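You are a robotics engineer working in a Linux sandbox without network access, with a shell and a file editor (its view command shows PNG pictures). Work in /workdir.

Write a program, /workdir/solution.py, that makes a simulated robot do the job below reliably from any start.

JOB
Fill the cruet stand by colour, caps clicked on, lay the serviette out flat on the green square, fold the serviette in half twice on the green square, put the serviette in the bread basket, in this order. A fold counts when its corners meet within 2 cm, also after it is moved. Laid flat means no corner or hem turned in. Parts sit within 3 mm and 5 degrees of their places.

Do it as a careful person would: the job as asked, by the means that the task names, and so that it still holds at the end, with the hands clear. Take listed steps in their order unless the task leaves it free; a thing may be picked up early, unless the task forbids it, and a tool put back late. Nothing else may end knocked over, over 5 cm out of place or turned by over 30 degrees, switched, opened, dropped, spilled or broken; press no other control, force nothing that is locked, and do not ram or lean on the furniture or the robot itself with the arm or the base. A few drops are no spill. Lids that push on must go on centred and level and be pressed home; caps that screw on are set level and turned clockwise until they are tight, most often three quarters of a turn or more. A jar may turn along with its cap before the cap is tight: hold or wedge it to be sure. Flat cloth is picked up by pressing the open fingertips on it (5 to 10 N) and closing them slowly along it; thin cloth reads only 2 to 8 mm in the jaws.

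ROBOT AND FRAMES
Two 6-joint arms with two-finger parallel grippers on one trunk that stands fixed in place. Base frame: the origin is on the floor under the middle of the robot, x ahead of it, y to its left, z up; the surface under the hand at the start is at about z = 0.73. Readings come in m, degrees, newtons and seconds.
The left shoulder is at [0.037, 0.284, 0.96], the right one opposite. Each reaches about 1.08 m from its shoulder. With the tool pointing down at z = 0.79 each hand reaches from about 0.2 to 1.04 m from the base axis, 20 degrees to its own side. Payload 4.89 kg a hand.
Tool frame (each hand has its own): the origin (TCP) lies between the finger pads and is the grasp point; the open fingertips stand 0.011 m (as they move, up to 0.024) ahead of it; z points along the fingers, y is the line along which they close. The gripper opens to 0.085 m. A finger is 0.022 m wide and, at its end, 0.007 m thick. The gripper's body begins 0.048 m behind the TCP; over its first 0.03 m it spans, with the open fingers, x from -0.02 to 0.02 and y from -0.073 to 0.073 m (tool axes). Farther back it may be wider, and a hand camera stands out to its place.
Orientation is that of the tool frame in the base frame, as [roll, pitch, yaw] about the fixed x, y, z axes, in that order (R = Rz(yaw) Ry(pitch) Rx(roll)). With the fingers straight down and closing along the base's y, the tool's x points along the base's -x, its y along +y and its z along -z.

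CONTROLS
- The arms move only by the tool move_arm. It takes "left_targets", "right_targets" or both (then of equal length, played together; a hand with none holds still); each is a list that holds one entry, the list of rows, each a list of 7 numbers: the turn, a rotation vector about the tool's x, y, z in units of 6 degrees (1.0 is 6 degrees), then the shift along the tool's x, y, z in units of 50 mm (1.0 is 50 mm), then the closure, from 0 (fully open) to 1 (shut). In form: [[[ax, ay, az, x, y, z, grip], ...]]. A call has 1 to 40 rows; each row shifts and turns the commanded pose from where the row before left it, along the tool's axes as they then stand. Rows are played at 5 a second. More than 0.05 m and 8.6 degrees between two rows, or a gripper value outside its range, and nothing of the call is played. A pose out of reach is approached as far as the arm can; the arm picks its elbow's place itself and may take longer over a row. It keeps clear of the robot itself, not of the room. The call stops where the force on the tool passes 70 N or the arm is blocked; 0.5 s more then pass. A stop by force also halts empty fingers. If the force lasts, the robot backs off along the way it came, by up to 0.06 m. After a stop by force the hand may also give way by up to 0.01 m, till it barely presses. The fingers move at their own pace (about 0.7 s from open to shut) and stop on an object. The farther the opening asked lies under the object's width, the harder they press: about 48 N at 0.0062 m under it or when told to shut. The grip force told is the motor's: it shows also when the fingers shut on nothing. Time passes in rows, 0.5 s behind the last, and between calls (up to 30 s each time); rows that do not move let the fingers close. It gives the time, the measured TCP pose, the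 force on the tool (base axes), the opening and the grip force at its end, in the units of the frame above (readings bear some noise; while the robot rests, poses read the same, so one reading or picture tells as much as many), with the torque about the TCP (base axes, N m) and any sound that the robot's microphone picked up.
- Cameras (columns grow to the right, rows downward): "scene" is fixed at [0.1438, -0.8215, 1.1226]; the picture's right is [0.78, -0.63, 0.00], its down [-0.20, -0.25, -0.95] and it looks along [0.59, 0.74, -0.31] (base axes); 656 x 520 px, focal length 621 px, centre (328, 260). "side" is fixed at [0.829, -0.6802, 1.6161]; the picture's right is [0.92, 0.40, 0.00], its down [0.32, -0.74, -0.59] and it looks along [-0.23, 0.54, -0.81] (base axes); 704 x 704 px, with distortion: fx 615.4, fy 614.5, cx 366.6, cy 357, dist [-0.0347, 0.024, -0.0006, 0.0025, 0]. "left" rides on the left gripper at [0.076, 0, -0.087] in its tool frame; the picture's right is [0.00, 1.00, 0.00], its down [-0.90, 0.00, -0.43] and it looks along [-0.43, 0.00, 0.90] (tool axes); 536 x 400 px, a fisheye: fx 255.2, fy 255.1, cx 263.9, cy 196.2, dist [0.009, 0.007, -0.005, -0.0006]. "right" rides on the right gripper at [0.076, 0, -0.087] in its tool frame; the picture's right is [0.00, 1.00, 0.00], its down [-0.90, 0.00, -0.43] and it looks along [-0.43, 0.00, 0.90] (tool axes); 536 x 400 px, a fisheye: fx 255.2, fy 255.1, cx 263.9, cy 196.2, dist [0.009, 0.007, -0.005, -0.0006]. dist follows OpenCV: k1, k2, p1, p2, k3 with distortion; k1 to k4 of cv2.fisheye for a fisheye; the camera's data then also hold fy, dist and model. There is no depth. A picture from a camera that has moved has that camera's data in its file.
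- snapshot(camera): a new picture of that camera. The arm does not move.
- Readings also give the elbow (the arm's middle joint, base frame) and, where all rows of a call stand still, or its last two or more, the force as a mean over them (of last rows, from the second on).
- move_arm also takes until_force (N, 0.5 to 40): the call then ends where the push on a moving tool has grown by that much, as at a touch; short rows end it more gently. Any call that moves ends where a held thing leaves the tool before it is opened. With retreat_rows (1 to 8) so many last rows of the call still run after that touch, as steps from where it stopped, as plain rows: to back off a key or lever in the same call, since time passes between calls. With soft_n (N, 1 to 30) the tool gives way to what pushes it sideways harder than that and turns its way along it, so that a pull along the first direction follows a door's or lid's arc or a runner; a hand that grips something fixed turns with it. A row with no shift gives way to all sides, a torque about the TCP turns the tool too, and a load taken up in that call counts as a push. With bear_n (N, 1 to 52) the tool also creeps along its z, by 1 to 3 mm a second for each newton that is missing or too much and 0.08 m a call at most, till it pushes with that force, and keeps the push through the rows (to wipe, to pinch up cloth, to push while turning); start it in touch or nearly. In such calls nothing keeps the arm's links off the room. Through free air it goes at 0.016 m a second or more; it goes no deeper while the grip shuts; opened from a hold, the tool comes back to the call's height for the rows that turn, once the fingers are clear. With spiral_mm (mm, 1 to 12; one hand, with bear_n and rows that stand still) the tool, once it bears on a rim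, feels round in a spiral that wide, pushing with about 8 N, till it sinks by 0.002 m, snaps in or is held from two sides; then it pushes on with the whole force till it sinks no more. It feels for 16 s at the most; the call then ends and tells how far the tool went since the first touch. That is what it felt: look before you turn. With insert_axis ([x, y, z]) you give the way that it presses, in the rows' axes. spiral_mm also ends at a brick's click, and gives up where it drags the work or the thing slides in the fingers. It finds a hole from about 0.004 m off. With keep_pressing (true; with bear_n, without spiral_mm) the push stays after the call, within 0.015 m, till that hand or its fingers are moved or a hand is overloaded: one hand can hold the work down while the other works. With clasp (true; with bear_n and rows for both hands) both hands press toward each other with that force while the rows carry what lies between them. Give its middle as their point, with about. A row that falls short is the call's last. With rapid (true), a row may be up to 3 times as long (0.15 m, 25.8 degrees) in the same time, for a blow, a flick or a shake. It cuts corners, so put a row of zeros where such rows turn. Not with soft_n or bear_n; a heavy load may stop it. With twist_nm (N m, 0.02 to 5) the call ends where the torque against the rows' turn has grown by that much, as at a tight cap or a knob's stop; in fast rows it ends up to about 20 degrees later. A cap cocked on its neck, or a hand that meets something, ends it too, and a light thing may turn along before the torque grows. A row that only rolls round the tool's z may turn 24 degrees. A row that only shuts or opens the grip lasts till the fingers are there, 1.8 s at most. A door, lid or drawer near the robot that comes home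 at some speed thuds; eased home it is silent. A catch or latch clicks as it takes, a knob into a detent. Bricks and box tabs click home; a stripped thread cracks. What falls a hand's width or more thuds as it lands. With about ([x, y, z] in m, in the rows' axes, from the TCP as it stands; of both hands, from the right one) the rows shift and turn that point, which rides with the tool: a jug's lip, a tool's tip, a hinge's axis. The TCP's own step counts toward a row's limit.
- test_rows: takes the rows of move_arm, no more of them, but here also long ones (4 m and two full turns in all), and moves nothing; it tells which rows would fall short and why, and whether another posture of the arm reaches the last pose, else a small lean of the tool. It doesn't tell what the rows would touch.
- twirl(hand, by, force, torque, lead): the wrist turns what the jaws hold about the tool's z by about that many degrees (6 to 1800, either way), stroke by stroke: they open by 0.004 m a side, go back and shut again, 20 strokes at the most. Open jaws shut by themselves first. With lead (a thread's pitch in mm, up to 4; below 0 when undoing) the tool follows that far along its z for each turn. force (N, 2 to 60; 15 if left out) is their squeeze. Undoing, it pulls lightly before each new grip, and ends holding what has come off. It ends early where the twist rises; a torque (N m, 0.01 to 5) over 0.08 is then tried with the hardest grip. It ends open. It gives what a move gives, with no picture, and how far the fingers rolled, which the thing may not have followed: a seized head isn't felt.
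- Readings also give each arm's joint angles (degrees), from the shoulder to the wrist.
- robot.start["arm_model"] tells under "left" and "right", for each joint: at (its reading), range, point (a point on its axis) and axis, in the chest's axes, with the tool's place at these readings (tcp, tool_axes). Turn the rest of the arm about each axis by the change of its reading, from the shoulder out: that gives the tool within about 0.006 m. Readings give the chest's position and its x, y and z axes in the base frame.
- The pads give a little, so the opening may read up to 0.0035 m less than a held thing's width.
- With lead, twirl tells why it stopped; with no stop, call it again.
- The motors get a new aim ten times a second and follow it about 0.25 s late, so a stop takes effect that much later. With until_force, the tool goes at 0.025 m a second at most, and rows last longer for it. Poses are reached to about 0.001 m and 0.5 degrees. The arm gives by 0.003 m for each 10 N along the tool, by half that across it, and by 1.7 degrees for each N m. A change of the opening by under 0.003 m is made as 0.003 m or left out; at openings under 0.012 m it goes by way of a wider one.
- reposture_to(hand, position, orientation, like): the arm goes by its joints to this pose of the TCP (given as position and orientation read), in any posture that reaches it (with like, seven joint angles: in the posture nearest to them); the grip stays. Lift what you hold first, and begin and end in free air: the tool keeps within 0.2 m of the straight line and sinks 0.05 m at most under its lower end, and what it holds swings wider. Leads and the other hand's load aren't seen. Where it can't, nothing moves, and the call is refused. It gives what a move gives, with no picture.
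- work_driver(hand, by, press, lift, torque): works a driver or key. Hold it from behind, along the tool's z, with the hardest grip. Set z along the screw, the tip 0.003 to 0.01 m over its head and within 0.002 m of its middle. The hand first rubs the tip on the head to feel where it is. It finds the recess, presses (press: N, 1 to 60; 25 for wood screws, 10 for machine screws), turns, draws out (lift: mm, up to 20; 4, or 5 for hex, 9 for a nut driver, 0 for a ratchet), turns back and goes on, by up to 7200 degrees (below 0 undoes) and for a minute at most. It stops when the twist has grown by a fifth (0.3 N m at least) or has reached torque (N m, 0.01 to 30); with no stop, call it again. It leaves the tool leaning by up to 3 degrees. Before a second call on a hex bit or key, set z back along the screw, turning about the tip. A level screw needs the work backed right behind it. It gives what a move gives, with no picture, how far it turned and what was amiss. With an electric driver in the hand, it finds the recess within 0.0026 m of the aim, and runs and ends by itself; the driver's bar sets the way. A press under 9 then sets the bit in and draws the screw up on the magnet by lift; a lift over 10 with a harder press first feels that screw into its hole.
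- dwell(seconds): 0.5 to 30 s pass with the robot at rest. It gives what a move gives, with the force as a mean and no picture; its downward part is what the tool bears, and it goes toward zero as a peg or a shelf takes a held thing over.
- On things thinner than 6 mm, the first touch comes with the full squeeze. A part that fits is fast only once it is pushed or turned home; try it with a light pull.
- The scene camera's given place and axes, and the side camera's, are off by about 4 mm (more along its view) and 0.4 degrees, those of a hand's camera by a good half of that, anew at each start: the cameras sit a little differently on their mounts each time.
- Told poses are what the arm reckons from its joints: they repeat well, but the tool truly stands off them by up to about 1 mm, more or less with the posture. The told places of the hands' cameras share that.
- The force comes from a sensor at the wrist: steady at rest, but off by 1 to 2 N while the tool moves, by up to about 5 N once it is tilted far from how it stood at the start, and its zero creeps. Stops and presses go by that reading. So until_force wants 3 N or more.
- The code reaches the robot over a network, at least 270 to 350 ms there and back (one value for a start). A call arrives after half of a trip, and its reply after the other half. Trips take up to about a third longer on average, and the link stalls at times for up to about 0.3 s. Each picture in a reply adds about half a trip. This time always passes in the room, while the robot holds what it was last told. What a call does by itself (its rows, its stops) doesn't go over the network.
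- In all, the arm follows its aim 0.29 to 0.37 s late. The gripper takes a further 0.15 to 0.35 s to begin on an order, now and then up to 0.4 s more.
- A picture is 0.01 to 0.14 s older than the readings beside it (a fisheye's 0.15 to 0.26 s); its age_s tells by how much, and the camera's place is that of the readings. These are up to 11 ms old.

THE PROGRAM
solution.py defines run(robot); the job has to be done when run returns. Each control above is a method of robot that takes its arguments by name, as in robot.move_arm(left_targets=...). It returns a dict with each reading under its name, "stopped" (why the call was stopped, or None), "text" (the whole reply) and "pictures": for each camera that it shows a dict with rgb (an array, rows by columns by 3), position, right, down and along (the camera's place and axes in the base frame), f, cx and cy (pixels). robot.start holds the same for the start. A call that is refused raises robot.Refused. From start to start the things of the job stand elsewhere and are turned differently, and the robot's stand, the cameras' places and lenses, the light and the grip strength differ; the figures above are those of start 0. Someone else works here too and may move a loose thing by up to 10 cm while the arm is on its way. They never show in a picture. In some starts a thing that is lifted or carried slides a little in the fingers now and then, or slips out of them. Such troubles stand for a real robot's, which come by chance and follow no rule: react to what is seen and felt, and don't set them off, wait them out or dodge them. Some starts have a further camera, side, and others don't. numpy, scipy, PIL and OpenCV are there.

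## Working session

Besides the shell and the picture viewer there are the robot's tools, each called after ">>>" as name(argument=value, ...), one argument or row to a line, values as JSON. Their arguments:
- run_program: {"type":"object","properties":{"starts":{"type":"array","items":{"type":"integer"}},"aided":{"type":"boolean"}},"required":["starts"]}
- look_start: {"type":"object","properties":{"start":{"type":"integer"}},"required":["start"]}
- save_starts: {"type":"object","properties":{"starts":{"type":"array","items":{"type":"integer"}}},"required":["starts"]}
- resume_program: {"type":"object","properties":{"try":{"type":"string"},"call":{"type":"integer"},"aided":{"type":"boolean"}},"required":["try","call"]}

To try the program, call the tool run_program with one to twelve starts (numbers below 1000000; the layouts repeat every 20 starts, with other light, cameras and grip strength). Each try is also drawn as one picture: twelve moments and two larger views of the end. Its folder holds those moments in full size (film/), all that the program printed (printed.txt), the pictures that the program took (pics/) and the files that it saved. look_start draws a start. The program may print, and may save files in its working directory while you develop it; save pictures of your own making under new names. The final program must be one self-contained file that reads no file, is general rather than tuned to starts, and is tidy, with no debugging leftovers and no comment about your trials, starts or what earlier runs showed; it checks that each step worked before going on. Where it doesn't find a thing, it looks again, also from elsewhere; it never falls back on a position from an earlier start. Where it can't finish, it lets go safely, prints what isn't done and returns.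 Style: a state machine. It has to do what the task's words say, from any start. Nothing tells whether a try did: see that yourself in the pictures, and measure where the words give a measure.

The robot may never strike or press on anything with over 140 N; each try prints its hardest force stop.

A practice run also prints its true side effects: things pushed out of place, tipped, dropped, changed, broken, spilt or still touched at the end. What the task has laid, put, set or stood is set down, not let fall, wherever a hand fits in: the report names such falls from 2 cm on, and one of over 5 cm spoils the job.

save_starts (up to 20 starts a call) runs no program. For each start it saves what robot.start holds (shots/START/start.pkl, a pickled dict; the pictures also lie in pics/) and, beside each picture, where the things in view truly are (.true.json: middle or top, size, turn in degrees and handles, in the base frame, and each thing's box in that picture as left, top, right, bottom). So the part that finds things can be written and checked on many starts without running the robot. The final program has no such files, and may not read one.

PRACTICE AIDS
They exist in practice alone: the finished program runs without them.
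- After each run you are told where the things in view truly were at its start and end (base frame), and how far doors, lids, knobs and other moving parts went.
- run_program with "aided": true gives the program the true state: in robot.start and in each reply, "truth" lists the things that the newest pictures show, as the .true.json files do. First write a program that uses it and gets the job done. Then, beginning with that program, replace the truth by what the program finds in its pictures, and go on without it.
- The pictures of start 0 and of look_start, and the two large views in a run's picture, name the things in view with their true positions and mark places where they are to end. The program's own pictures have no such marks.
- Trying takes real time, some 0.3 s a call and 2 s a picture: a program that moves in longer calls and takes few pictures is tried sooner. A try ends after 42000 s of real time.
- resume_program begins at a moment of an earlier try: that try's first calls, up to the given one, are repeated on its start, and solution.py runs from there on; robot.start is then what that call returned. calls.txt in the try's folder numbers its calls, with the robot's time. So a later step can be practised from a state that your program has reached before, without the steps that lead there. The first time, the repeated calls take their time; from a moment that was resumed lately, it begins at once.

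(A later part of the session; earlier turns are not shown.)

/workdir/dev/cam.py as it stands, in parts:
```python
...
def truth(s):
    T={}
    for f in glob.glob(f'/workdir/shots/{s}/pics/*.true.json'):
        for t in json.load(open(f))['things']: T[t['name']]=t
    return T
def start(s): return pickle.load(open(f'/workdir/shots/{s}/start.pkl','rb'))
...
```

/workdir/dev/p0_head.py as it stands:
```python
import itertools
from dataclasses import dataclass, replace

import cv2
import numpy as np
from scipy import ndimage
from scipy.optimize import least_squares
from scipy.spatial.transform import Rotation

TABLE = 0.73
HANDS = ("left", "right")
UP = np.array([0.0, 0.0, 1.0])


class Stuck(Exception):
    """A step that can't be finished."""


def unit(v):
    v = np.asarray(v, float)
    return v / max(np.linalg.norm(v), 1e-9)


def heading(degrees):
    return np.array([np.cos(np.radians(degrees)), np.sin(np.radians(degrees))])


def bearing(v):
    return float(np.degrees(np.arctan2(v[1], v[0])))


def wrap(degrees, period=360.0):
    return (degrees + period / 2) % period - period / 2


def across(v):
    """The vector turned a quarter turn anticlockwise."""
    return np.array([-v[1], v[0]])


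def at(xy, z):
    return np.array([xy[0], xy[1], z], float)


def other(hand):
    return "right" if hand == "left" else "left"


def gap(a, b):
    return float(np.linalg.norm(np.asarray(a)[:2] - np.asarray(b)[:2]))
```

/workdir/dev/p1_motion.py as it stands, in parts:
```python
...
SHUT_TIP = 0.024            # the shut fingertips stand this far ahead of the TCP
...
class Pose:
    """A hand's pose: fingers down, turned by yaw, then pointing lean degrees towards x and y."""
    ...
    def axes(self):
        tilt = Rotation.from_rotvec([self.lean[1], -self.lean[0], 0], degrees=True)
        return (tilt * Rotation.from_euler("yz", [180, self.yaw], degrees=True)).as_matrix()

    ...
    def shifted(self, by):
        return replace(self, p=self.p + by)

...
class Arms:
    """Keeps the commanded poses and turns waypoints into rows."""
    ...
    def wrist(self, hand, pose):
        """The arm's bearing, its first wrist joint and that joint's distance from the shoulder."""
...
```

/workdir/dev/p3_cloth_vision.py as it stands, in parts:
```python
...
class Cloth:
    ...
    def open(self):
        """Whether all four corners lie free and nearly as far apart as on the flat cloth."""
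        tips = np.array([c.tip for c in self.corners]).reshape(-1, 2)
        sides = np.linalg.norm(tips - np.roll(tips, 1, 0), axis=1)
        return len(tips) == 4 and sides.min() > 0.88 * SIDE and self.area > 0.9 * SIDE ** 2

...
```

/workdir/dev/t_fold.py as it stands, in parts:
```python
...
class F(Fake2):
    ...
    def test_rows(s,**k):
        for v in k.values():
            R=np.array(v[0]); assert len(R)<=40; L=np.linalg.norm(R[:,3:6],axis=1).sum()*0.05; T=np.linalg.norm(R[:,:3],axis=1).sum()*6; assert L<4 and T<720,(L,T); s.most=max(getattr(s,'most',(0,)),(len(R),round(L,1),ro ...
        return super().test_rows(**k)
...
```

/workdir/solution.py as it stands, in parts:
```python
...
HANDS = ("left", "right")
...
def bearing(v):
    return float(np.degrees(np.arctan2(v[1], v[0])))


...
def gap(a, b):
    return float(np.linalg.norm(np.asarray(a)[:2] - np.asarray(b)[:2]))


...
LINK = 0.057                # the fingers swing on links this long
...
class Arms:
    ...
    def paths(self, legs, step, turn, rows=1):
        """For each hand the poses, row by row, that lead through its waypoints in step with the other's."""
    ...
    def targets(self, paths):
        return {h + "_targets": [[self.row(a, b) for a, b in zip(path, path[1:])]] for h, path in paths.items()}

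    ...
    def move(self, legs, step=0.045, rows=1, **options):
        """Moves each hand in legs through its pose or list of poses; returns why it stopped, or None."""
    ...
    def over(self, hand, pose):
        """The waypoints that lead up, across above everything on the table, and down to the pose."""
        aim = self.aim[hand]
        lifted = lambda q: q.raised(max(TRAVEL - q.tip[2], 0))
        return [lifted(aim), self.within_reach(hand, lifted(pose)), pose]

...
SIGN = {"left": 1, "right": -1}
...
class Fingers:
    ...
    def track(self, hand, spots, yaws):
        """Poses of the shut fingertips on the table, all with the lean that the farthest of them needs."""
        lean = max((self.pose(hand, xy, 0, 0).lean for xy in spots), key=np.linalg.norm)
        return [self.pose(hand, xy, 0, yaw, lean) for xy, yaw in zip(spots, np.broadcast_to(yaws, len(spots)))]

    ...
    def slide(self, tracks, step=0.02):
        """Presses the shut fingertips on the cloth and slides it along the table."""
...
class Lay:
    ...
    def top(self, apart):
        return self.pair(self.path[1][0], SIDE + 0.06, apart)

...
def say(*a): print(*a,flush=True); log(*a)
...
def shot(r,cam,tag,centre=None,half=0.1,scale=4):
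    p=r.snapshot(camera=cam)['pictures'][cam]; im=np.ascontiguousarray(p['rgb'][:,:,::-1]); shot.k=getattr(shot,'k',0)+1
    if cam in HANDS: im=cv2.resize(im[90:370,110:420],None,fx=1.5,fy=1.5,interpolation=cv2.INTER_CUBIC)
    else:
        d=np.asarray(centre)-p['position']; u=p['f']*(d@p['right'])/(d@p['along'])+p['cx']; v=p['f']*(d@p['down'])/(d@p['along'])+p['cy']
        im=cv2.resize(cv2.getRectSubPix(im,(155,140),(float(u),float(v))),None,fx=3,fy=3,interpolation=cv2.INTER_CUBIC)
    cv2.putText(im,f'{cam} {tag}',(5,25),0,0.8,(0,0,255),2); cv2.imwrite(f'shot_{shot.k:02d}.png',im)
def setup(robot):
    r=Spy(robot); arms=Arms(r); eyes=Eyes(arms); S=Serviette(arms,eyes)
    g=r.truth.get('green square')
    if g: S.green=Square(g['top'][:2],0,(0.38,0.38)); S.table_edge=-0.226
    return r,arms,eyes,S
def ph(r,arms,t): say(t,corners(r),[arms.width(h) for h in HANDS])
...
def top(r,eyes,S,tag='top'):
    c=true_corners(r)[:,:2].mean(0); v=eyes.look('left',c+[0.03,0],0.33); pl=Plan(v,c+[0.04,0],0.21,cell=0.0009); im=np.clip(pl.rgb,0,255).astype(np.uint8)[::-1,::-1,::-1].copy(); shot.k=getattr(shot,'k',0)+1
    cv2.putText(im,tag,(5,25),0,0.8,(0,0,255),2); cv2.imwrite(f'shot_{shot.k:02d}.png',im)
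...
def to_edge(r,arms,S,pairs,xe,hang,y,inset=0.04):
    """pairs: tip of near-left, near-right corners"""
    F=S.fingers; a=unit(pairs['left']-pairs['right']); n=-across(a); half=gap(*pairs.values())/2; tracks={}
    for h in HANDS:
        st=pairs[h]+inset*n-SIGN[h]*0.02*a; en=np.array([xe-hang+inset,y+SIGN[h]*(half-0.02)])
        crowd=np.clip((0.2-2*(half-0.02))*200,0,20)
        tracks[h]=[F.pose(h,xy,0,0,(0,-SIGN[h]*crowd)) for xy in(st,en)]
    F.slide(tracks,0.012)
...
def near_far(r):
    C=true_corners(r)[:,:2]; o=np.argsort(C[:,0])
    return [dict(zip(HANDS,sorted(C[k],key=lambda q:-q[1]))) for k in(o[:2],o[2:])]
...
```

View /workdir/runs/021_start28/film.png

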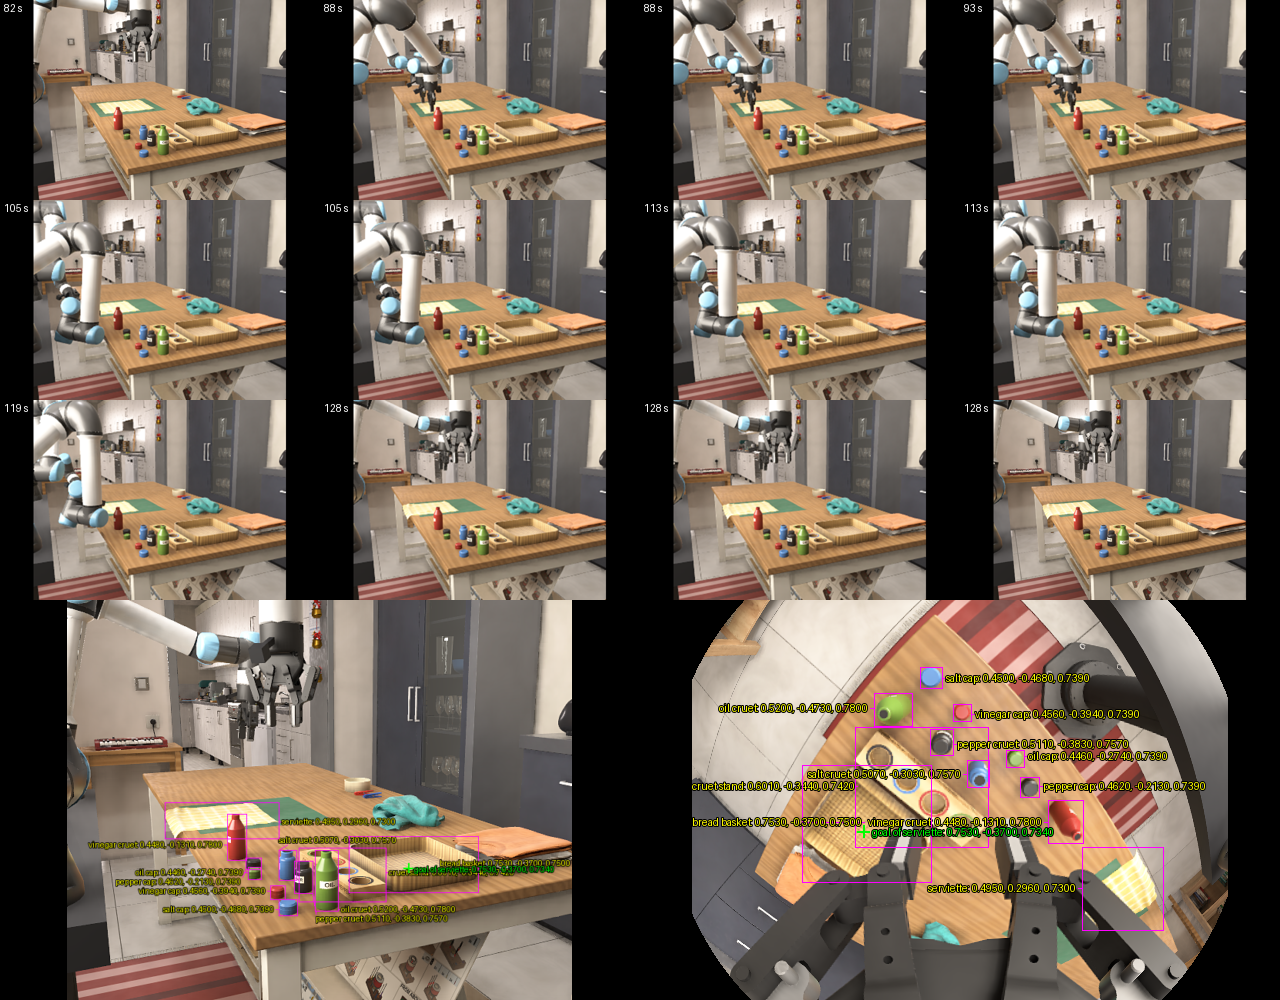

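View /tmp/a.png

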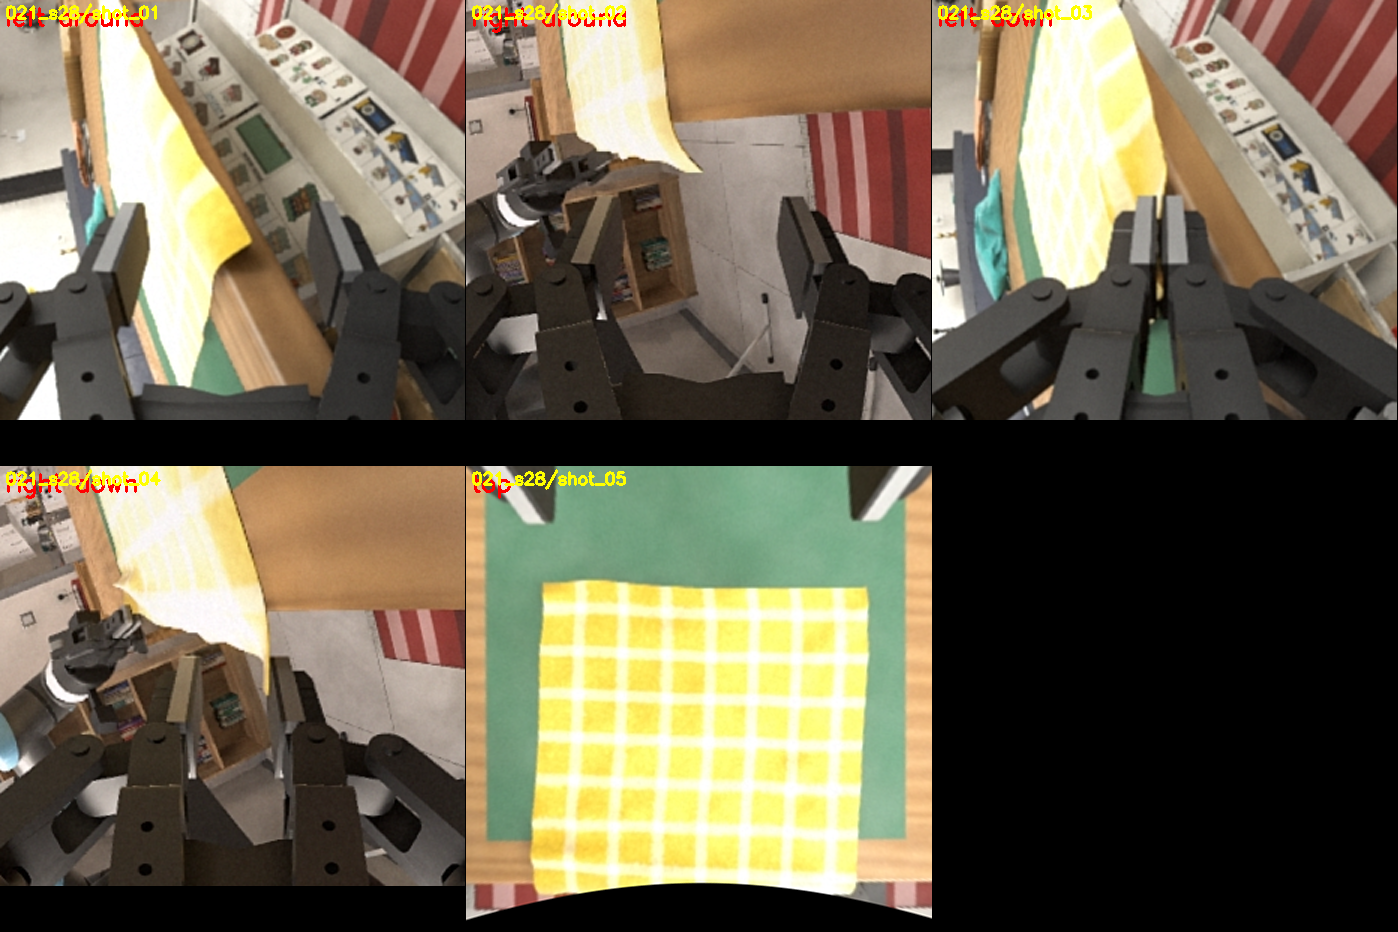

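```bash
cd /workdir; cat dev/cam.py | head -40; cat dev/mk5.sh; cat dev/p2_vision.py dev/p3_cloth_vision.py dev/p4_green.py
```

```text
import numpy as np, cv2, json, glob, pickle
def project(p,P):
    P=np.asarray(P,float); d=P-np.asarray(p['position'])
    x=d@np.asarray(p['right']); y=d@np.asarray(p['down']); z=d@np.asarray(p['along'])
    fx=p['f']; fy=p.get('fy',fx); m=p.get('model')
    if m=='fisheye':
        k=p['dist']; r=np.hypot(x,y); th=np.arctan2(r,z); t2=th*th
        s=th*(1+t2*(k[0]+t2*(k[1]+t2*(k[2]+t2*k[3]))))/np.maximum(r,1e-12)
        u,v=x*s,y*s
    else:
        u,v=x/z,y/z
        if m=='radial':
            k1,k2,p1,p2,k3=p['dist']; r2=u*u+v*v; g=1+r2*(k1+r2*(k2+r2*k3))
            u,v=u*g+2*p1*u*v+p2*(r2+2*u*u), v*g+p1*(r2+2*v*v)+2*p2*u*v
    return np.stack([fx*u+p['cx'],fy*v+p['cy']],-1)
def ortho(p,c,half,res,z):
    n=int(2*half/res); a=(np.arange(n)-(n-1)/2)*res
    X,Y=np.meshgrid(c[0]+a,c[1]+a,indexing='ij')
    uv=project(p,np.stack([X,Y,np.full_like(X,z)],-1)).astype(np.float32)
    return cv2.remap(p['rgb'],uv[...,0],uv[...,1],cv2.INTER_CUBIC)
def truth(s):
    T={}
    for f in glob.glob(f'/workdir/shots/{s}/pics/*.true.json'):
        for t in json.load(open(f))['things']: T[t['name']]=t
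    return T
def start(s): return pickle.load(open(f'/workdir/shots/{s}/start.pkl','rb'))
def grid(ims,cols):
    h=max(i.shape[0] for i in ims); w=max(i.shape[1] for i in ims)
    ims=[cv2.copyMakeBorder(i,0,h-i.shape[0],0,w-i.shape[1],0) for i in ims]
    while len(ims)%cols: ims.append(np.zeros_like(ims[0]))
    return np.vstack([np.hstack(ims[i:i+cols]) for i in range(0,len(ims),cols)])
def loadpic(f):
    p=json.load(open(f[:-4]+'.json')); p['rgb']=cv2.imread(f)[:,:,::-1].copy(); return p
#!/bin/bash
cd /workdir; cat dev/p0_head.py dev/p1_motion.py dev/p2_vision.py dev/p3_cloth_vision.py dev/p4_green.py dev/p7_cloth.py dev/spy.py dev/lab5.py "$@" > solution.py
# ---------------------------------------------------------------- pictures

CAMERA_AT = np.array([0.076, 0.0, -0.087])      # a hand's camera in its tool frame
CLEAR_ROWS = 222                                # rows below this show the hand's own fingers


class View:
    """One picture from a hand's fisheye camera; mount is a correction of the camera's told place."""

    def __init__(self, picture, mount=np.zeros(6)):
        self.picture = picture
        self.rgb = np.ascontiguousarray(picture["rgb"])
        told = np.array([picture[k] for k in ("right", "down", "along")], float).T
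        told = Rotation.from_matrix(told).as_matrix()
        self.axes = told @ Rotation.from_rotvec(mount[:3]).as_matrix()
        self.eye = np.array(picture["position"], float) + told @ mount[3:]
        self.focal = np.array([picture["f"], picture["fy"]])
        self.middle = np.array([picture["cx"], picture["cy"]])

    def bent(self, angle):
        k, square = self.picture["dist"], angle * angle
        return angle * (1 + square * (k[0] + square * (k[1] + square * (k[2] + square * k[3]))))

    def pixels(self, points):
        local = (points - self.eye) @ self.axes
        off = np.maximum(np.hypot(local[..., 0], local[..., 1]), 1e-9)
        return local[..., :2] * (self.bent(np.arctan2(off, local[..., 2])) / off)[..., None] * self.focal + self.middle

    def points(self, pixels, z):
        """Where the rays through the pixels meet the level z."""
        flat = (pixels - self.middle) / self.focal
        off = np.maximum(np.linalg.norm(flat, axis=-1), 1e-9)
        angle = off
        for _ in range(4):
            angle = angle + off - self.bent(angle)
        rays = np.concatenate([flat * (np.sin(angle) / off)[..., None], np.cos(angle)[..., None]], -1) @ self.axes.T
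        return self.eye[:2] + rays[..., :2] * ((z - self.eye[2]) / rays[..., 2])[..., None]


def tones(rgb):
    """Log green over red, log blue over green and log green."""
    level = np.log(rgb + 4.0)
    return np.stack([level[..., 1] - level[..., 0], level[..., 2] - level[..., 1], level[..., 1]], -1)


class Plan:
    """A view redrawn as a map of one level; its tones are taken relative to the table's wood."""

    def __init__(self, view, centre, half, z=TABLE + 0.001, cell=0.001):
        count = int(2 * half / cell)
        self.view, self.cell, self.origin = view, cell, np.asarray(centre[:2]) - cell * (count - 1) / 2
        self.xy = self.origin + cell * np.moveaxis(np.indices((count, count)), 0, -1)
        uv = view.pixels(np.dstack([self.xy, np.full((count, count), z)])).astype(np.float32)
        self.rgb = cv2.remap(view.rgb, uv[..., 0], uv[..., 1], cv2.INTER_CUBIC).astype(np.float32)
        self.seen = (uv[..., 1] > 2) & (uv[..., 1] < CLEAR_ROWS) & (np.linalg.norm(uv - view.middle, axis=-1) < 245)
        tone = tones(cv2.GaussianBlur(self.rgb, (0, 0), 0.0012 / cell)) - self.wood(view)
        self.green, self.blue, self.light = np.moveaxis(tone, -1, 0)

    @staticmethod
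    def wood(view):
        tone = tones(cv2.blur(view.rgb[:CLEAR_ROWS], (3, 3))[::2, ::2].astype(np.float32)).reshape(-1, 3)
        like = tone[(tone[:, 0] > -0.38) & (tone[:, 0] < -0.13) & (tone[:, 1] > -0.52) & (tone[:, 1] < -0.13)
                    & (tone[:, 2] > 4.0)]
        return np.median(like, 0) if len(like) > 200 else np.array([-0.24, -0.32, 4.9])

    def sample(self, layer, points):
        cells = (np.asarray(points) - self.origin) / self.cell
        return ndimage.map_coordinates(layer.astype(np.float32), np.moveaxis(np.atleast_2d(cells), -1, 0), order=1)

    def tidy(self, mask, close, thin):
        disc = lambda size: cv2.getStructuringElement(cv2.MORPH_ELLIPSE, (int(size / self.cell) | 1,) * 2)
        mask = cv2.morphologyEx((mask & self.seen).astype(np.uint8), cv2.MORPH_CLOSE, disc(close))
        return cv2.morphologyEx(mask, cv2.MORPH_OPEN, disc(thin)) > 0

    @staticmethod
    def best_patch(mask, weight):
        labels, count = ndimage.label(mask)
        if not count:
            return mask
        return ndimage.binary_fill_holes(labels == 1 + np.argmax(ndimage.sum(weight, labels, range(1, count + 1))))

    def outline(self, mask):
        """The edge of a patch, anticlockwise, with a point to each millimetre."""
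        edge = max(cv2.findContours(mask.astype(np.uint8), cv2.RETR_EXTERNAL, cv2.CHAIN_APPROX_NONE)[0], key=len)
        edge = ndimage.gaussian_filter1d(edge[:, 0, ::-1] * self.cell + self.origin, 1.0, axis=0, mode="wrap")
        if np.sum(edge[:, 0] * np.roll(edge[:, 1], -1) - edge[:, 1] * np.roll(edge[:, 0], -1)) < 0:
            edge = edge[::-1]
        run = np.r_[0, np.cumsum(np.linalg.norm(np.diff(edge, axis=0), axis=1))]
        return np.stack([np.interp(np.arange(0, run[-1], 0.001), run, edge[:, k]) for k in (0, 1)], -1)


class Eyes:
    """Takes pictures with the hands' cameras and learns how each truly sits on its hand."""

    def __init__(self, arms):
        self.arms = arms
        self.mount = {h: np.zeros(6) for h in HANDS}

    def take(self, hand):
        return View(self.arms.robot.snapshot(camera=hand)["pictures"][hand], self.mount[hand])

    def viewpoint(self, hand, xy, height, yaw=0.0):
        """The pose whose picture has xy amid its clear part, from as straight above as the arm reaches."""
        way = unit(xy - self.arms.base[hand][:2])
        for slant in range(0, 41, 2):
            pose = Pose(np.zeros(3), yaw, tuple(slant * way - 7 * heading(yaw)))
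            back, up = height * heading(90 - slant)
            pose = pose.shifted(at(xy - back * way, TABLE + up) - pose.axes @ CAMERA_AT)
            if self.arms.wrist(hand, pose)[2] < ARM_REACH:
                break
        return pose

    def look(self, hand, xy, height, yaw=0.0):
        arms, pose = self.arms, self.viewpoint(hand, xy, height, yaw)
        arms.park(other(hand))
        arms.move({hand: arms.over(hand, pose) + [pose]})
        return self.take(hand)

    def calibrate(self, hand, sightings, misfit, guess):
        """Fits the camera's mount and a landmark's figures to (view, pixels, label) sightings of that landmark."""
        def residuals(x):
            errors = [misfit(x[6:], View(view.picture, x[:6]), pixels, label).ravel() for view, pixels, label in sightings]
            return np.concatenate([e / (0.0003 * np.sqrt(len(e))) for e in errors] + [x[:3] / 0.005, x[3:6] / 0.003])

        fit = least_squares(residuals, np.r_[self.mount[hand], guess], x_scale=0.001, loss="soft_l1")
        self.mount[hand] = fit.x[:6]
        return fit.x[6:]


# ---------------------------------------------------------------- finding the serviette

SIDE = 0.294                # the serviette's side
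CHECK = 0.039               # the pitch of its white lines
MARGINS = (0.023, 0.033)    # from a hem to the first white line, on opposite sides


@dataclass
class Corner:
    """A corner of the cloth's outline; ahead and behind lead along its hems, anticlockwise and clockwise."""
    tip: np.ndarray
    ahead: np.ndarray
    behind: np.ndarray
    blunt: float
    margins: tuple = (0.0, 0.0)
    match: float = 0.0
    height: float = 0.0

    @property
    def inward(self):
        return unit(self.ahead + self.behind)


class Cloth:
    """The serviette as seen from above: its patch, its outline and those of its own corners that lie free."""

    def __init__(self, plan, second=None):
        self.plan = plan
        yellow = (plan.blue < -0.3) & (plan.green > 0) & (plan.green < 0.27)
        like = (plan.green - 0.2 * plan.blue > 0.085) & (plan.green < 0.34) & ((plan.blue < -0.12) | (plan.light > 0.05))
        self.mask = plan.best_patch(plan.tidy(like, 0.005, 0.005), yellow)
        self.area = self.mask.sum() * plan.cell ** 2
        self.found = (self.mask & yellow).sum() * plan.cell ** 2 > 0.002
        self.corners = []
        if not self.found:
            return
        self.points = plan.xy[self.mask]
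        self.centre = self.points.mean(0)
        self.whole = plan.seen[ndimage.binary_dilation(self.mask, iterations=3)].all()
        self.outline = plan.outline(self.mask)
        self.wedges = list(self.find_wedges())
        for corner in self.wedges:
            self.read_pattern(corner)
            if second is not None:
                corner.height = self.height_at(corner, second)
        self.corners = [c for c in self.wedges if c.match > 0.7 and c.height < 0.008 and c.blunt < 0.0105]

    def find_wedges(self):
        """Places where two straight stretches of the outline meet at about a right angle."""
        edge, span = self.outline, np.arange(8, 41)
        index = np.arange(len(edge))[:, None]
        sides = []
        for sign in (1, -1):
            stretch = edge[(index + sign * span) % len(edge)]
            middle = stretch.mean(1)
            way = np.einsum("k,ikj->ij", span - span.mean(), stretch)
            way /= np.linalg.norm(way, axis=1, keepdims=True)
            normal = np.stack([-way[:, 1], way[:, 0]], -1)
            sides.append((middle, way, np.einsum("ikj,ij->ik", stretch - middle[:, None], normal).std(1)))
        (a, ahead, rough_a), (b, behind, rough_b) = sides
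        sine = ahead[:, 0] * behind[:, 1] - ahead[:, 1] * behind[:, 0]
        along = ((b - a)[:, 0] * behind[:, 1] - (b - a)[:, 1] * behind[:, 0]) / np.maximum(sine, 0.1)
        tips = a + along[:, None] * ahead
        blunt = np.linalg.norm(tips - edge, axis=1)
        cost = np.where(sine > 0.88, blunt + 3 * (rough_a + rough_b), 1.0)
        for i in np.flatnonzero((cost == ndimage.minimum_filter1d(cost, 41, mode="wrap")) & (cost < 0.016)):
            yield Corner(tips[i], ahead[i], behind[i], blunt[i])

    def read_pattern(self, corner):
        """Compares the corner's print with that of the cloth's own corners."""
        steps = np.arange(0.005, 0.048, 0.0015)
        from_ahead, from_behind = np.meshgrid(steps, steps, indexing="ij")
        grid = corner.tip + from_behind[..., None] * corner.ahead + from_ahead[..., None] * corner.behind
        white = self.plan.sample(self.plan.blue, grid)
        white = unit((white - white.mean()).ravel())
        tried = [m + d for m in MARGINS for d in (-0.003, -0.0015, 0, 0.0015, 0.003)]
        for one, two in itertools.product(tried, tried):
            lines = np.exp(-((from_ahead - one) / 0.005) ** 2) + np.exp(-((from_behind - two) / 0.005) ** 2)
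            match = white @ unit((lines - lines.mean()).ravel())
            if match > corner.match:
                corner.match, corner.margins = match, (one, two)

    def height_at(self, corner, second):
        """The corner's height over the table, from its shift between two views."""
        steps = np.arange(-0.004, 0.04, 0.0015)
        grid = corner.tip + steps[:, None, None] * corner.ahead + steps[None, :, None] * corner.behind
        eye = self.plan.view.eye
        if second.sample(second.seen, grid).min() < 0.5:
            return 0.0
        look = lambda plan, where: np.stack([plan.sample(t, where) for t in (plan.green, plan.blue)])
        here, heights = look(self.plan, grid), np.arange(-0.004, 0.035, 0.001)
        unlike = [(look(second, grid + (eye - second.view.eye)[:2] * h / (eye[2] - TABLE - h)) - here).std((1, 2)).sum()
                  for h in heights]
        return float(heights[np.argmin(unlike)])

    @property
    def open(self):
        """Whether all four corners lie free and nearly as far apart as on the flat cloth."""
        tips = np.array([c.tip for c in self.corners]).reshape(-1, 2)
        sides = np.linalg.norm(tips - np.roll(tips, 1, 0), axis=1)
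        return len(tips) == 4 and sides.min() > 0.88 * SIDE and self.area > 0.9 * SIDE ** 2

    def flat(self, within):
        """Whether it lies as a full square with no corner or hem turned in."""
        if not self.open:
            return False
        tips, ideal = self.squared()
        square = Square(ideal.mean(0), bearing(ideal[1] - ideal[0]), (SIDE, SIDE))
        return (self.area > 0.98 * SIDE ** 2 and np.linalg.norm(tips - ideal, axis=1).max() < within
                and square.outside(self.outline).min() > -within)

    def dog_ear(self):
        """On a cloth that is all but flat: a spot just behind a corner that is folded away, and the way out from it."""
        box = Square.around(self.outline)
        if self.area > 0.96 * SIDE ** 2 and np.abs(box.size - SIDE).max() < 0.025:
            for out in (heading(box.turn + 45 + 90 * quarter) for quarter in range(4)):
                stump = self.outline[np.argmax(self.outline @ out)]
                if all(gap(corner.tip, stump) > 0.03 for corner in self.corners):
                    return self.points[(stump - self.points) @ out < 0.03].mean(0) - 0.02 * out, out
        return None

    def squared(self):
        """The four corners, and those of the true square that lies closest to them."""
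        tips = np.array([c.tip for c in self.corners])
        middle = tips.mean(0)
        turn = bearing(sum(heading(bearing(tip - middle) - 90 * k) for k, tip in enumerate(tips)))
        return tips, np.array([middle + SIDE / np.sqrt(2) * heading(turn + 90 * k) for k in range(4)])

    def box(self):
        """The rectangle whose sides run along the outline."""
        shape = lambda x: Square(x[:2], np.degrees(x[2]), x[3:])
        around = Square.around(self.outline)
        guess = [*around.centre, np.radians(around.turn), *(around.size - 0.004)]
        return shape(least_squares(lambda x: shape(x).outside(self.outline), guess, loss="soft_l1", f_scale=0.002).x)

    def core(self, depth):
        """The places on the cloth that lie at least so far inside its outline."""
        inside = ndimage.distance_transform_edt(self.mask) * self.plan.cell
        return self.plan.xy[inside >= min(depth, inside.max())]

    def side(self, out):
        """The middle of the long side that faces this way, and its direction, a quarter turn clockwise from that."""
        box = self.box()
        out = max((heading(box.turn + 90 * quarter) for quarter in range(4)), key=lambda way: way @ out)
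        along, aside = (self.outline - box.centre) @ -across(out), (self.outline - box.centre) @ out
        hem = (aside > 0) & (np.abs(along) < 0.42 * SIDE)
        slope, offset = np.polyfit(along[hem], aside[hem], 1)
        way = unit(slope * out - across(out))
        ends = (self.outline[(aside > offset - 0.04) & (aside < offset - 0.012)] - box.centre - offset * out) @ way
        return box.centre + offset * out + way * (np.median(ends[ends > 0]) + np.median(ends[ends < 0])) / 2, way

    def folded(self, layers):
        """Whether the outline is the clean rectangle of two or four layers whose edges meet."""
        box = self.box()
        off = box.outside(self.outline)
        narrow, long = sorted(box.size)
        if layers == 2:
            return 0.138 < narrow < 0.155 and 0.285 < long < 0.308 and -0.009 < off.min() and off.max() < 0.007
        return 0.136 < narrow and long < 0.16 and -0.013 < off.min() and off.max() < 0.009

    def hems(self):
        """Pairs of free corners that belong to the same hem, in anticlockwise order."""
        for a, b in itertools.permutations(self.corners, 2):
            way = unit(b.tip - a.tip)
            aligned = min(a.ahead @ way, -b.behind @ way) > 0.78
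            same_print = abs(a.margins[0] - b.margins[1]) < 0.0065
            if aligned and same_print and 0.10 < gap(a.tip, b.tip) < SIDE + 0.015:
                yield a, b


# ---------------------------------------------------------------- finding the green square and the basket

BASKET = 0.2                # the side of the basket's rim
RIM = TABLE + 0.04


class Square:
    """A level rectangle: its middle, its turn and its sides along and across that turn."""

    def __init__(self, centre, turn, size):
        self.centre, self.turn, self.size = np.array(centre, float), float(turn), np.array(size, float)
        self.axes = np.array([heading(turn), heading(turn + 90)])

    @classmethod
    def around(cls, points):
        centre, size, turn = cv2.minAreaRect(np.float32(points * 1000))
        size = size if abs(wrap(turn, 180)) < 45 else size[::-1]
        return cls(np.array(centre) / 1000, wrap(turn, 90), np.array(size) / 1000)

    def point(self, along, aside):
        return self.centre + np.array([along, aside]) @ self.axes

    def local(self, points):
        return (points - self.centre) @ self.axes.T

    def outside(self, points):
        """How far points lie outside the rectangle; below zero inside it."""
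        return (np.abs(self.local(points)) - self.size / 2).max(-1)


def green_patch(plan):
    like = (plan.green > 0.34) & (plan.green < 0.75) & (plan.blue > -0.08) & (plan.blue < 0.36)
    mask = plan.tidy(like, 0.006, 0.02)
    return plan.best_patch(mask, mask)


def green_edges(view, square):
    """The pixels at which the square's green gives way to wood."""
    plan = Plan(view, square.centre, 0.3, TABLE)
    steps, found = np.arange(-0.014, 0.0141, 0.0005), []
    for quarter in range(4):
        out = heading(square.turn + 90 * quarter)
        for aside in np.linspace(-0.43, 0.43, 24) * square.size.mean():
            line = square.centre + aside * across(out) + (square.size[quarter % 2] / 2 + steps)[:, None] * out
            tone = plan.sample(plan.green, line)
            inner, outer = tone[:8].mean(), tone[-8:].mean()
            if plan.sample(plan.seen, line).min() > 0.5 and inner > 0.34 and abs(outer) < 0.07:
                red = plan.sample(plan.rgb[..., 0], line)
                share = np.clip((red - red[-8:].mean()) / (red[:8].mean() - red[-8:].mean()), -0.2, 1.2)
                rough = int(np.clip(np.sum(tone > (inner + outer) / 2), 10, len(steps) - 10))
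                found.append(line[0] + out * 0.0005 * (rough - 10.5 + share[rough - 10:rough + 10].sum()))
    return view.pixels(np.c_[np.reshape(found, (-1, 2)), np.full(len(found), TABLE)])


def wood_before(view, square):
    """How far the table reaches on from the square's middle towards the robot."""
    plan = Plan(view, square.centre, 0.4, TABLE, 0.002)
    runs = square.size[0] / 2 + np.arange(0.008, 0.2, 0.001)
    lines = np.array([[square.point(-run, aside) for run in runs] for aside in np.linspace(-0.1, 0.1, 21)])
    wood = (np.abs(plan.sample(plan.green, lines)) < 0.08) & (np.abs(plan.sample(plan.blue, lines)) < 0.12)
    return runs[np.argmin(wood.mean(0) > 0.5)]


def basket_in(view, around):
    """The square patch of wicker, a little yellower than the table, that is the basket; or None."""
    plan = Plan(view, around, 0.4, RIM, 0.004)
    blue, green = (cv2.GaussianBlur(tone, (0, 0), 1.2) for tone in (plan.blue, plan.green))
    wicker = np.float32(np.clip((green - blue - 0.03) / 0.05, 0, 1) * (green - blue < 0.24) * (np.abs(green) < 0.1) * plan.seen)
    offsets = plan.cell * (np.moveaxis(np.indices((81, 81)), 0, -1) - 40)
    best, found = 0.6, None
    for turn in np.arange(-45, 45, 1.5):
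        outside = Square((0, 0), turn, (BASKET, BASKET)).outside(offsets)
        inner, border = np.float32(outside < -0.004), np.float32((outside > 0) & (outside < 0.02))
        score = cv2.filter2D(wicker, -1, inner / inner.sum() - border / border.sum(), borderType=cv2.BORDER_CONSTANT)
        if score.max() > best:
            best, found = score.max(), Square(plan.xy.reshape(-1, 2)[score.argmax()], turn, (BASKET, BASKET))
    return found
```

```bash
cd /workdir; cat > /tmp/geo.py <<'EOF'
import sys; sys.path.insert(0,'dev')
exec(open('dev/p0_head.py').read()); exec(open('dev/p1_motion.py').read())
from cam import *
class R:
    def __init__(s,k): s.start=start(k)
def nib(point,yaw,lean,opening):
    pose=Pose(np.zeros(3),yaw,tuple(lean),opening); return pose.shifted(np.asarray(point)-SHUT_TIP*pose.axes[:,2])
for k in range(20):
    T=truth(k); g=np.array(T['green square']['top'][:2]) if 'top' in T['green square'] else None
    st=T['cruet stand']; c=np.array(st.get('middle',st.get('top'))[:2]); yaw=st.get('turn',st.get('yaw'))
    if k==0: print(st)
    a=Arms(R(k)); out=[]
    for (dx,dy,bear,lam,z) in((-0.245,-0.127,70,50,-0.005),(-0.1,-0.127,90,50,0.06),(0.04,-0.127,110,50,0.012),(0.04,-0.127,90,50,0.012),(0.04,-0.127,120,45,0.012)):
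        p=nib(at(g+[dx,dy],TABLE+z),bear+90,lam*heading(bear),0)
        t,w,s=a.wrist('right',p); out.append(f"({w[0]-g[0]:.2f},{w[1]-g[1]:.2f},{w[2]-TABLE:.3f}) s{s:.2f}")
    print(k,g,'stand',(c-g).round(2),yaw,*out)
EOF
python3 /tmp/geo.py
```

```text
Traceback (most recent call last):
  File "/tmp/geo.py", line 10, in <module>
    st=T['cruet stand']; c=np.array(st.get('middle',st.get('top'))[:2]); yaw=st.get('turn',st.get('yaw'))
                                    ~~~~~~~~~~~~~~~~~~~~~~~~~~~~~~^^^^
TypeError: 'NoneType' object is not subscriptable
```

```bash
cd /workdir; python3 -c "
import sys; sys.path.insert(0,'dev')
from cam import *
T=truth(8)
for k,v in T.items(): print(k,v)
"
```

```text
cruet stand {'name': 'cruet stand', 'centre': [0.601, -0.344, 0.742], 'size': [0.256, 0.068, 0.024], 'yaw': -89.0, 'tilt': 0, 'foot_top_z': [0.73, 0.754], 'box': [16, 143, 119, 189]}
oil cruet {'name': 'oil cruet', 'centre': [0.52, -0.473, 0.78], 'size': [0.04, 0.04, 0.1], 'yaw': -5.0, 'tilt': 0, 'foot_top_z': [0.73, 0.83], 'box': [-18, 124, 26, 157]}
vinegar cruet {'name': 'vinegar cruet', 'centre': [0.448, -0.131, 0.78], 'size': [0.04, 0.04, 0.1], 'yaw': -106.0, 'tilt': 0, 'foot_top_z': [0.73, 0.83], 'box': [101, 46, 160, 88]}
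salt cruet {'name': 'salt cruet', 'centre': [0.507, -0.303, 0.757], 'size': [0.034, 0.034, 0.055], 'yaw': -130.0, 'tilt': 0, 'foot_top_z': [0.73, 0.785], 'box': [43, 107, 76, 134]}
pepper cruet {'name': 'pepper cruet', 'centre': [0.511, -0.383, 0.757], 'size': [0.034, 0.034, 0.055], 'yaw': -70.0, 'tilt': 0, 'foot_top_z': [0.73, 0.785], 'box': [18, 115, 49, 141]}
oil cap {'name': 'oil cap', 'centre': [0.446, -0.274, 0.739], 'size': [0.026, 0.026, 0.018], 'yaw': -153.0, 'tilt': 0, 'foot_top_z': [0.73, 0.748], 'box': [63, 71, 84, 93]}
vinegar cap {'name': 'vinegar cap', 'centre': [0.456, -0.394, 0.739], 'size': [0.026, 0.026, 0.018], 'yaw': 27.0, 'tilt': 0, 'foot_top_z': [0.73, 0.748], 'box': [25, 89, 42, 109]}
salt cap {'name': 'salt cap', 'centre': [0.45, -0.468, 0.739], 'size': [0.032, 0.032, 0.018], 'yaw': 65.0, 'tilt': 0, 'foot_top_z': [0.73, 0.748], 'box': [4, 92, 22, 114]}
pepper cap {'name': 'pepper cap', 'centre': [0.462, -0.213, 0.739], 'size': [0.032, 0.032, 0.018], 'yaw': 8.0, 'tilt': 0, 'foot_top_z': [0.73, 0.748], 'box': [88, 73, 113, 97]}
serviette {'name': 'serviette', 'centre': [0.583, -0.019, 0.747], 'corners': [[0.688, -0.055, 0.75], [0.574, 0.088, 0.748], [0.505, 0.027, 0.736], [0.577, -0.16, 0.731]], 'top_z': 0.783, 'own_corners': [[0.57, 0.045, 0.731], [0.509, -0.019, 0.731], [0.59, -0.156, 0.731], [0.668, 0.002, 0.731]], 'lies_open': 0.3, 'box': [132, 98, 290, 215]}
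green square {'name': 'green square', 'top': [0.6, 0.3, 0.73], 'size': [0.38, 0.38], 'yaw': -90.0}
basket {'name': 'basket', 'top': [0.753, -0.37, 0.734], 'size': [0.202, 0.192], 'yaw': -90.0}
bread basket {'name': 'bread basket', 'centre': [0.753, -0.37, 0.75], 'size': [0.21, 0.2, 0.04], 'yaw': -90.0, 'tilt': 0, 'foot_top_z': [0.73, 0.77], 'box': [25, 190, 123, 283]}
```

```bash
cd /workdir; sed -i "s/st.get('middle',st.get('top'))/st['centre']/" /tmp/geo.py; python3 /tmp/geo.py
```

```text
{'name': 'cruet stand', 'centre': [0.687, -0.315, 0.742], 'size': [0.256, 0.068, 0.024], 'yaw': -85.0, 'tilt': 0, 'foot_top_z': [0.73, 0.754], 'box': [13, 162, 92, 207]}
0 [0.7  0.35] stand [-0.01 -0.66] -85.0 (-0.28,-0.47,0.094) s0.49 (-0.11,-0.49,0.182) s0.60 (0.07,-0.48,0.178) s0.77 (0.01,-0.49,0.140) s0.71 (0.10,-0.45,0.212) s0.80
1 [0.7 0.3] stand [-0.02 -0.69] -97.0 (-0.29,-0.47,0.096) s0.45 (-0.13,-0.49,0.187) s0.56 (0.06,-0.48,0.185) s0.74 (-0.00,-0.49,0.145) s0.68 (0.09,-0.45,0.217) s0.78
2 [0.7  0.15] stand [-0.01 -0.69] -92.0 (-0.35,-0.47,0.106) s0.33 (-0.17,-0.48,0.209) s0.48 (0.03,-0.47,0.206) s0.68 (-0.04,-0.48,0.165) s0.61 (0.07,-0.44,0.232) s0.72
3 [0.6 0.3] stand [-0.   -0.69] -87.0 (-0.27,-0.46,0.093) s0.40 (-0.11,-0.49,0.182) s0.49 (0.07,-0.48,0.180) s0.65 (0.01,-0.49,0.141) s0.60 (0.09,-0.45,0.212) s0.69
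4 [0.6 0.3] stand [-0.01 -0.7 ] 83.0 (-0.27,-0.46,0.093) s0.40 (-0.11,-0.49,0.182) s0.49 (0.07,-0.48,0.180) s0.65 (0.01,-0.49,0.141) s0.60 (0.09,-0.45,0.212) s0.69
5 [0.7  0.25] stand [ 0.   -0.67] 90.0 (-0.31,-0.47,0.098) s0.41 (-0.14,-0.49,0.193) s0.53 (0.05,-0.47,0.192) s0.72 (-0.01,-0.49,0.151) s0.66 (0.08,-0.45,0.222) s0.75
6 [0.6  0.25] stand [-0.01 -0.68] -93.0 (-0.29,-0.47,0.095) s0.35 (-0.13,-0.49,0.188) s0.45 (0.06,-0.48,0.187) s0.63 (-0.01,-0.49,0.147) s0.57 (0.09,-0.45,0.218) s0.66
7 [0.7  0.25] stand [-0.   -0.68] -90.0 (-0.31,-0.47,0.098) s0.41 (-0.14,-0.49,0.193) s0.53 (0.05,-0.47,0.192) s0.72 (-0.01,-0.49,0.151) s0.66 (0.08,-0.45,0.222) s0.75
8 [0.6 0.3] stand [ 0.   -0.64] -89.0 (-0.27,-0.46,0.093) s0.40 (-0.11,-0.49,0.182) s0.49 (0.07,-0.48,0.180) s0.65 (0.01,-0.49,0.141) s0.60 (0.09,-0.45,0.212) s0.69
9 [0.65 0.2 ] stand [-0.01 -0.68] -86.0 (-0.32,-0.47,0.099) s0.34 (-0.15,-0.49,0.198) s0.46 (0.04,-0.47,0.197) s0.65 (-0.02,-0.48,0.156) s0.59 (0.07,-0.44,0.225) s0.69
10 [0.7  0.25] stand [ 0.   -0.67] -90.0 (-0.31,-0.47,0.098) s0.41 (-0.14,-0.49,0.193) s0.53 (0.05,-0.47,0.192) s0.72 (-0.01,-0.49,0.151) s0.66 (0.08,-0.45,0.222) s0.75
11 [0.65 0.25] stand [-0.01 -0.66] -87.0 (-0.30,-0.47,0.096) s0.38 (-0.14,-0.49,0.191) s0.49 (0.05,-0.48,0.190) s0.67 (-0.01,-0.49,0.149) s0.61 (0.08,-0.45,0.220) s0.71
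12 [0.7  0.25] stand [-0.   -0.65] -91.0 (-0.31,-0.47,0.098) s0.41 (-0.14,-0.49,0.193) s0.53 (0.05,-0.47,0.192) s0.72 (-0.01,-0.49,0.151) s0.66 (0.08,-0.45,0.222) s0.75
13 [0.7 0.3] stand [-0.01 -0.68] -89.0 (-0.29,-0.47,0.096) s0.45 (-0.13,-0.49,0.187) s0.56 (0.06,-0.48,0.185) s0.74 (-0.00,-0.49,0.145) s0.68 (0.09,-0.45,0.217) s0.78
14 [0.65 0.25] stand [ 0.   -0.67] -90.0 (-0.30,-0.47,0.096) s0.38 (-0.14,-0.49,0.191) s0.49 (0.05,-0.48,0.190) s0.67 (-0.01,-0.49,0.149) s0.61 (0.08,-0.45,0.220) s0.71
15 [0.6 0.3] stand [-0.01 -0.67] -87.0 (-0.27,-0.46,0.093) s0.40 (-0.11,-0.49,0.182) s0.49 (0.07,-0.48,0.180) s0.65 (0.01,-0.49,0.141) s0.60 (0.09,-0.45,0.212) s0.69
16 [0.6 0.2] stand [-0.03 -0.68] -90.0 (-0.30,-0.47,0.097) s0.31 (-0.15,-0.49,0.196) s0.42 (0.05,-0.47,0.195) s0.61 (-0.02,-0.48,0.154) s0.54 (0.08,-0.45,0.224) s0.64
17 [0.6  0.25] stand [-0.01 -0.67] -88.0 (-0.29,-0.47,0.095) s0.35 (-0.13,-0.49,0.188) s0.45 (0.06,-0.48,0.187) s0.63 (-0.01,-0.49,0.147) s0.57 (0.09,-0.45,0.218) s0.66
18 [0.6  0.35] stand [-0.01 -0.66] -97.0 (-0.26,-0.46,0.092) s0.44 (-0.10,-0.49,0.177) s0.53 (0.08,-0.48,0.173) s0.68 (0.02,-0.49,0.136) s0.63 (0.10,-0.45,0.207) s0.72
19 [0.6  0.25] stand [-0.01 -0.69] -88.0 (-0.29,-0.47,0.095) s0.35 (-0.13,-0.49,0.188) s0.45 (0.06,-0.48,0.187) s0.63 (-0.01,-0.49,0.147) s0.57 (0.09,-0.45,0.218) s0.66
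```

```bash
cd /workdir; cat > dev/lab6.py <<'EOF'

def jaw(point,way,lean,roll=0.0,opening=0.0):
    pose=Pose(np.zeros(3),way+90+roll,tuple(lean*heading(way)),opening); ax=pose.axes
    down=-ax[:,1]*np.sign(ax[2,1]); ahead=SHUT_TIP-LINK+np.sqrt(LINK**2-max(opening/2-0.005,0)**2)
    return pose.shifted(np.asarray(point)-ahead*ax[:,2]-down*opening/2)
def plan2(h,src,dst,xe,psi=20,lam=55,psi2=20,lam2=50,depth=0.02,g=0.0145,low=0.012,high=0.06,over=0.0,slack=0.0015,opening=0.06):
    s=SIGN[h]; w1=-s*(90-psi); w2=-s*(90+psi2); u1,u2=heading(w1),heading(w2)
    m=np.array([xe-g,src[1]-s*depth]); end=dst+(m-src)*[-1,1]+[over,-s*slack]; R=end[0]-m[0]
    G=lambda back,z,o:jaw(at(m-back*u1,TABLE+z),w1,lam,0,o)
    def P(t,z):
        k=np.clip((t-0.05)/0.85,0,1); return jaw(at(m+t*(end-m),TABLE+z),w1+k*(w2-w1),lam+k*(lam2-lam),s*180*k)
    E=lambda back,z,o:jaw(at(end-back*u2,TABLE+z),w2,lam2,s*180,o)
    return dict(pre=G(0.04,-0.034,opening),under=[G(0,-0.034,opening),G(0,-0.009,opening)],shut=[G(0,-0.008,0.02),G(0,-0.007,0)],
      arc=[P(0,0.012),P(0.05,0.028),P(high/R,high),P(0.5,high),P(1-(high-low)*0.8/R,high),P(1,low)],open=E(0,low,0.014),out=[E(0.03,low,0.014),E(0.04,0.05,0.014)])
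def fold2(r,arms,S,src,dst,xe,pics=True,**k):
    p={h:plan2(h,src[h],dst[h],xe,**k) for h in HANDS}; get=lambda n:{h:p[h][n] for h in HANDS}
    t=r.test_rows(**arms.targets(arms.paths({h:arms.over(h,p[h]['pre'])+p[h]['under']+p[h]['arc'] for h in HANDS},0.15,40)))['text']
    say(t[:250].replace('\n',' '))
    if arms.move({h:arms.over(h,p[h]['pre']) for h in HANDS}): say('pre',arms.reply['text'][:300]); return
    if arms.move(get('under'),0.012): say('under',arms.reply['text'][:300]); arms.move(get('pre')); return
    ph(r,arms,'under')
    if pics: [shot(r,h,'under') for h in HANDS]
    arms.move(get('shut'),0.005); arms.move({h:arms.aim[h] for h in HANDS},rows=2); ph(r,arms,'shut')
    if pics: [shot(r,h,'shut') for h in HANDS]
    st=arms.move(get('arc'),0.022); ph(r,arms,'down')
    if st: say(st); return
    arms.move(get('open'),rows=3); ph(r,arms,'open')
    arms.move(get('out'),0.012); ph(r,arms,'left')
def turn_half(r,arms,S,fl,nr,centre,angle=-78,inset=0.022):
    F=S.fingers; c=(fl+nr)/2; n=7; tracks={}
    for h,p in(('left',fl-inset),('right',nr+inset)):
        rad=gap(p,c); b=bearing(p-c)
        spots=[c+k/n*(centre-c)+(rad+0.0015*k/n)*heading(b+angle*k/n) for k in range(n+1)]
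        tracks[h]=F.track(h,spots,[(30 if h=='left' else 60)+angle*k/n for k in range(n+1)])
    t=r.test_rows(**arms.targets(arms.paths({h:arms.over(h,tracks[h][0])+tracks[h][1:] for h in HANDS},0.15,40)))['text']; say(t[:300].replace('\n',' '))
    F.slide(tracks,0.012)
EOF
cat > dev/e12.py <<'EOF'
def run(robot):
    r,arms,eyes,S=setup(robot); ph(r,arms,'start'); xe=0.37
    to_edge(r,arms,S,near_far(r)[0],xe,0.02,S.green.centre[1]-0.0); ph(r,arms,'at edge')
    src,dst=near_far(r)
    for h in HANDS: src[h]=np.array([dst[h][0]-0.2935,src[h][1]])
    fold2(r,arms,S,src,dst,xe)
    top(r,eyes,S); ph(r,arms,'end')
EOF
dev/mk5.sh dev/lab6.py dev/e12.py; cat /tmp/t.py; python3 -m py_compile solution.py
```

```text
import sys; sys.path.insert(0,'/workdir/dev'); sys.path.insert(0,'/workdir')
import os; os.makedirs('/tmp/w',exist_ok=True); os.chdir('/tmp/w')
from fake2 import *
f=Fake2(8)
for t in f.start['truth']:
    if t['name']=='serviette': t['own_corners']=[[0.448, 0.453, 0.731], [0.449, 0.163, 0.731], [0.742, 0.16, 0.731], [0.741, 0.452, 0.731]]
cg=S.Arms.can_go
def can(s,**legs):
    for h,ps in legs.items():
        for p in ps: print(h,p.tip.round(3),round(p.yaw),np.round(p.lean),s.reaches(h,p),round(s.wrist(h,p)[0]),round(s.wrist(h,p)[2],3))
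    return cg(s,**legs)
S.Arms.can_go=can
S.run(f)
```

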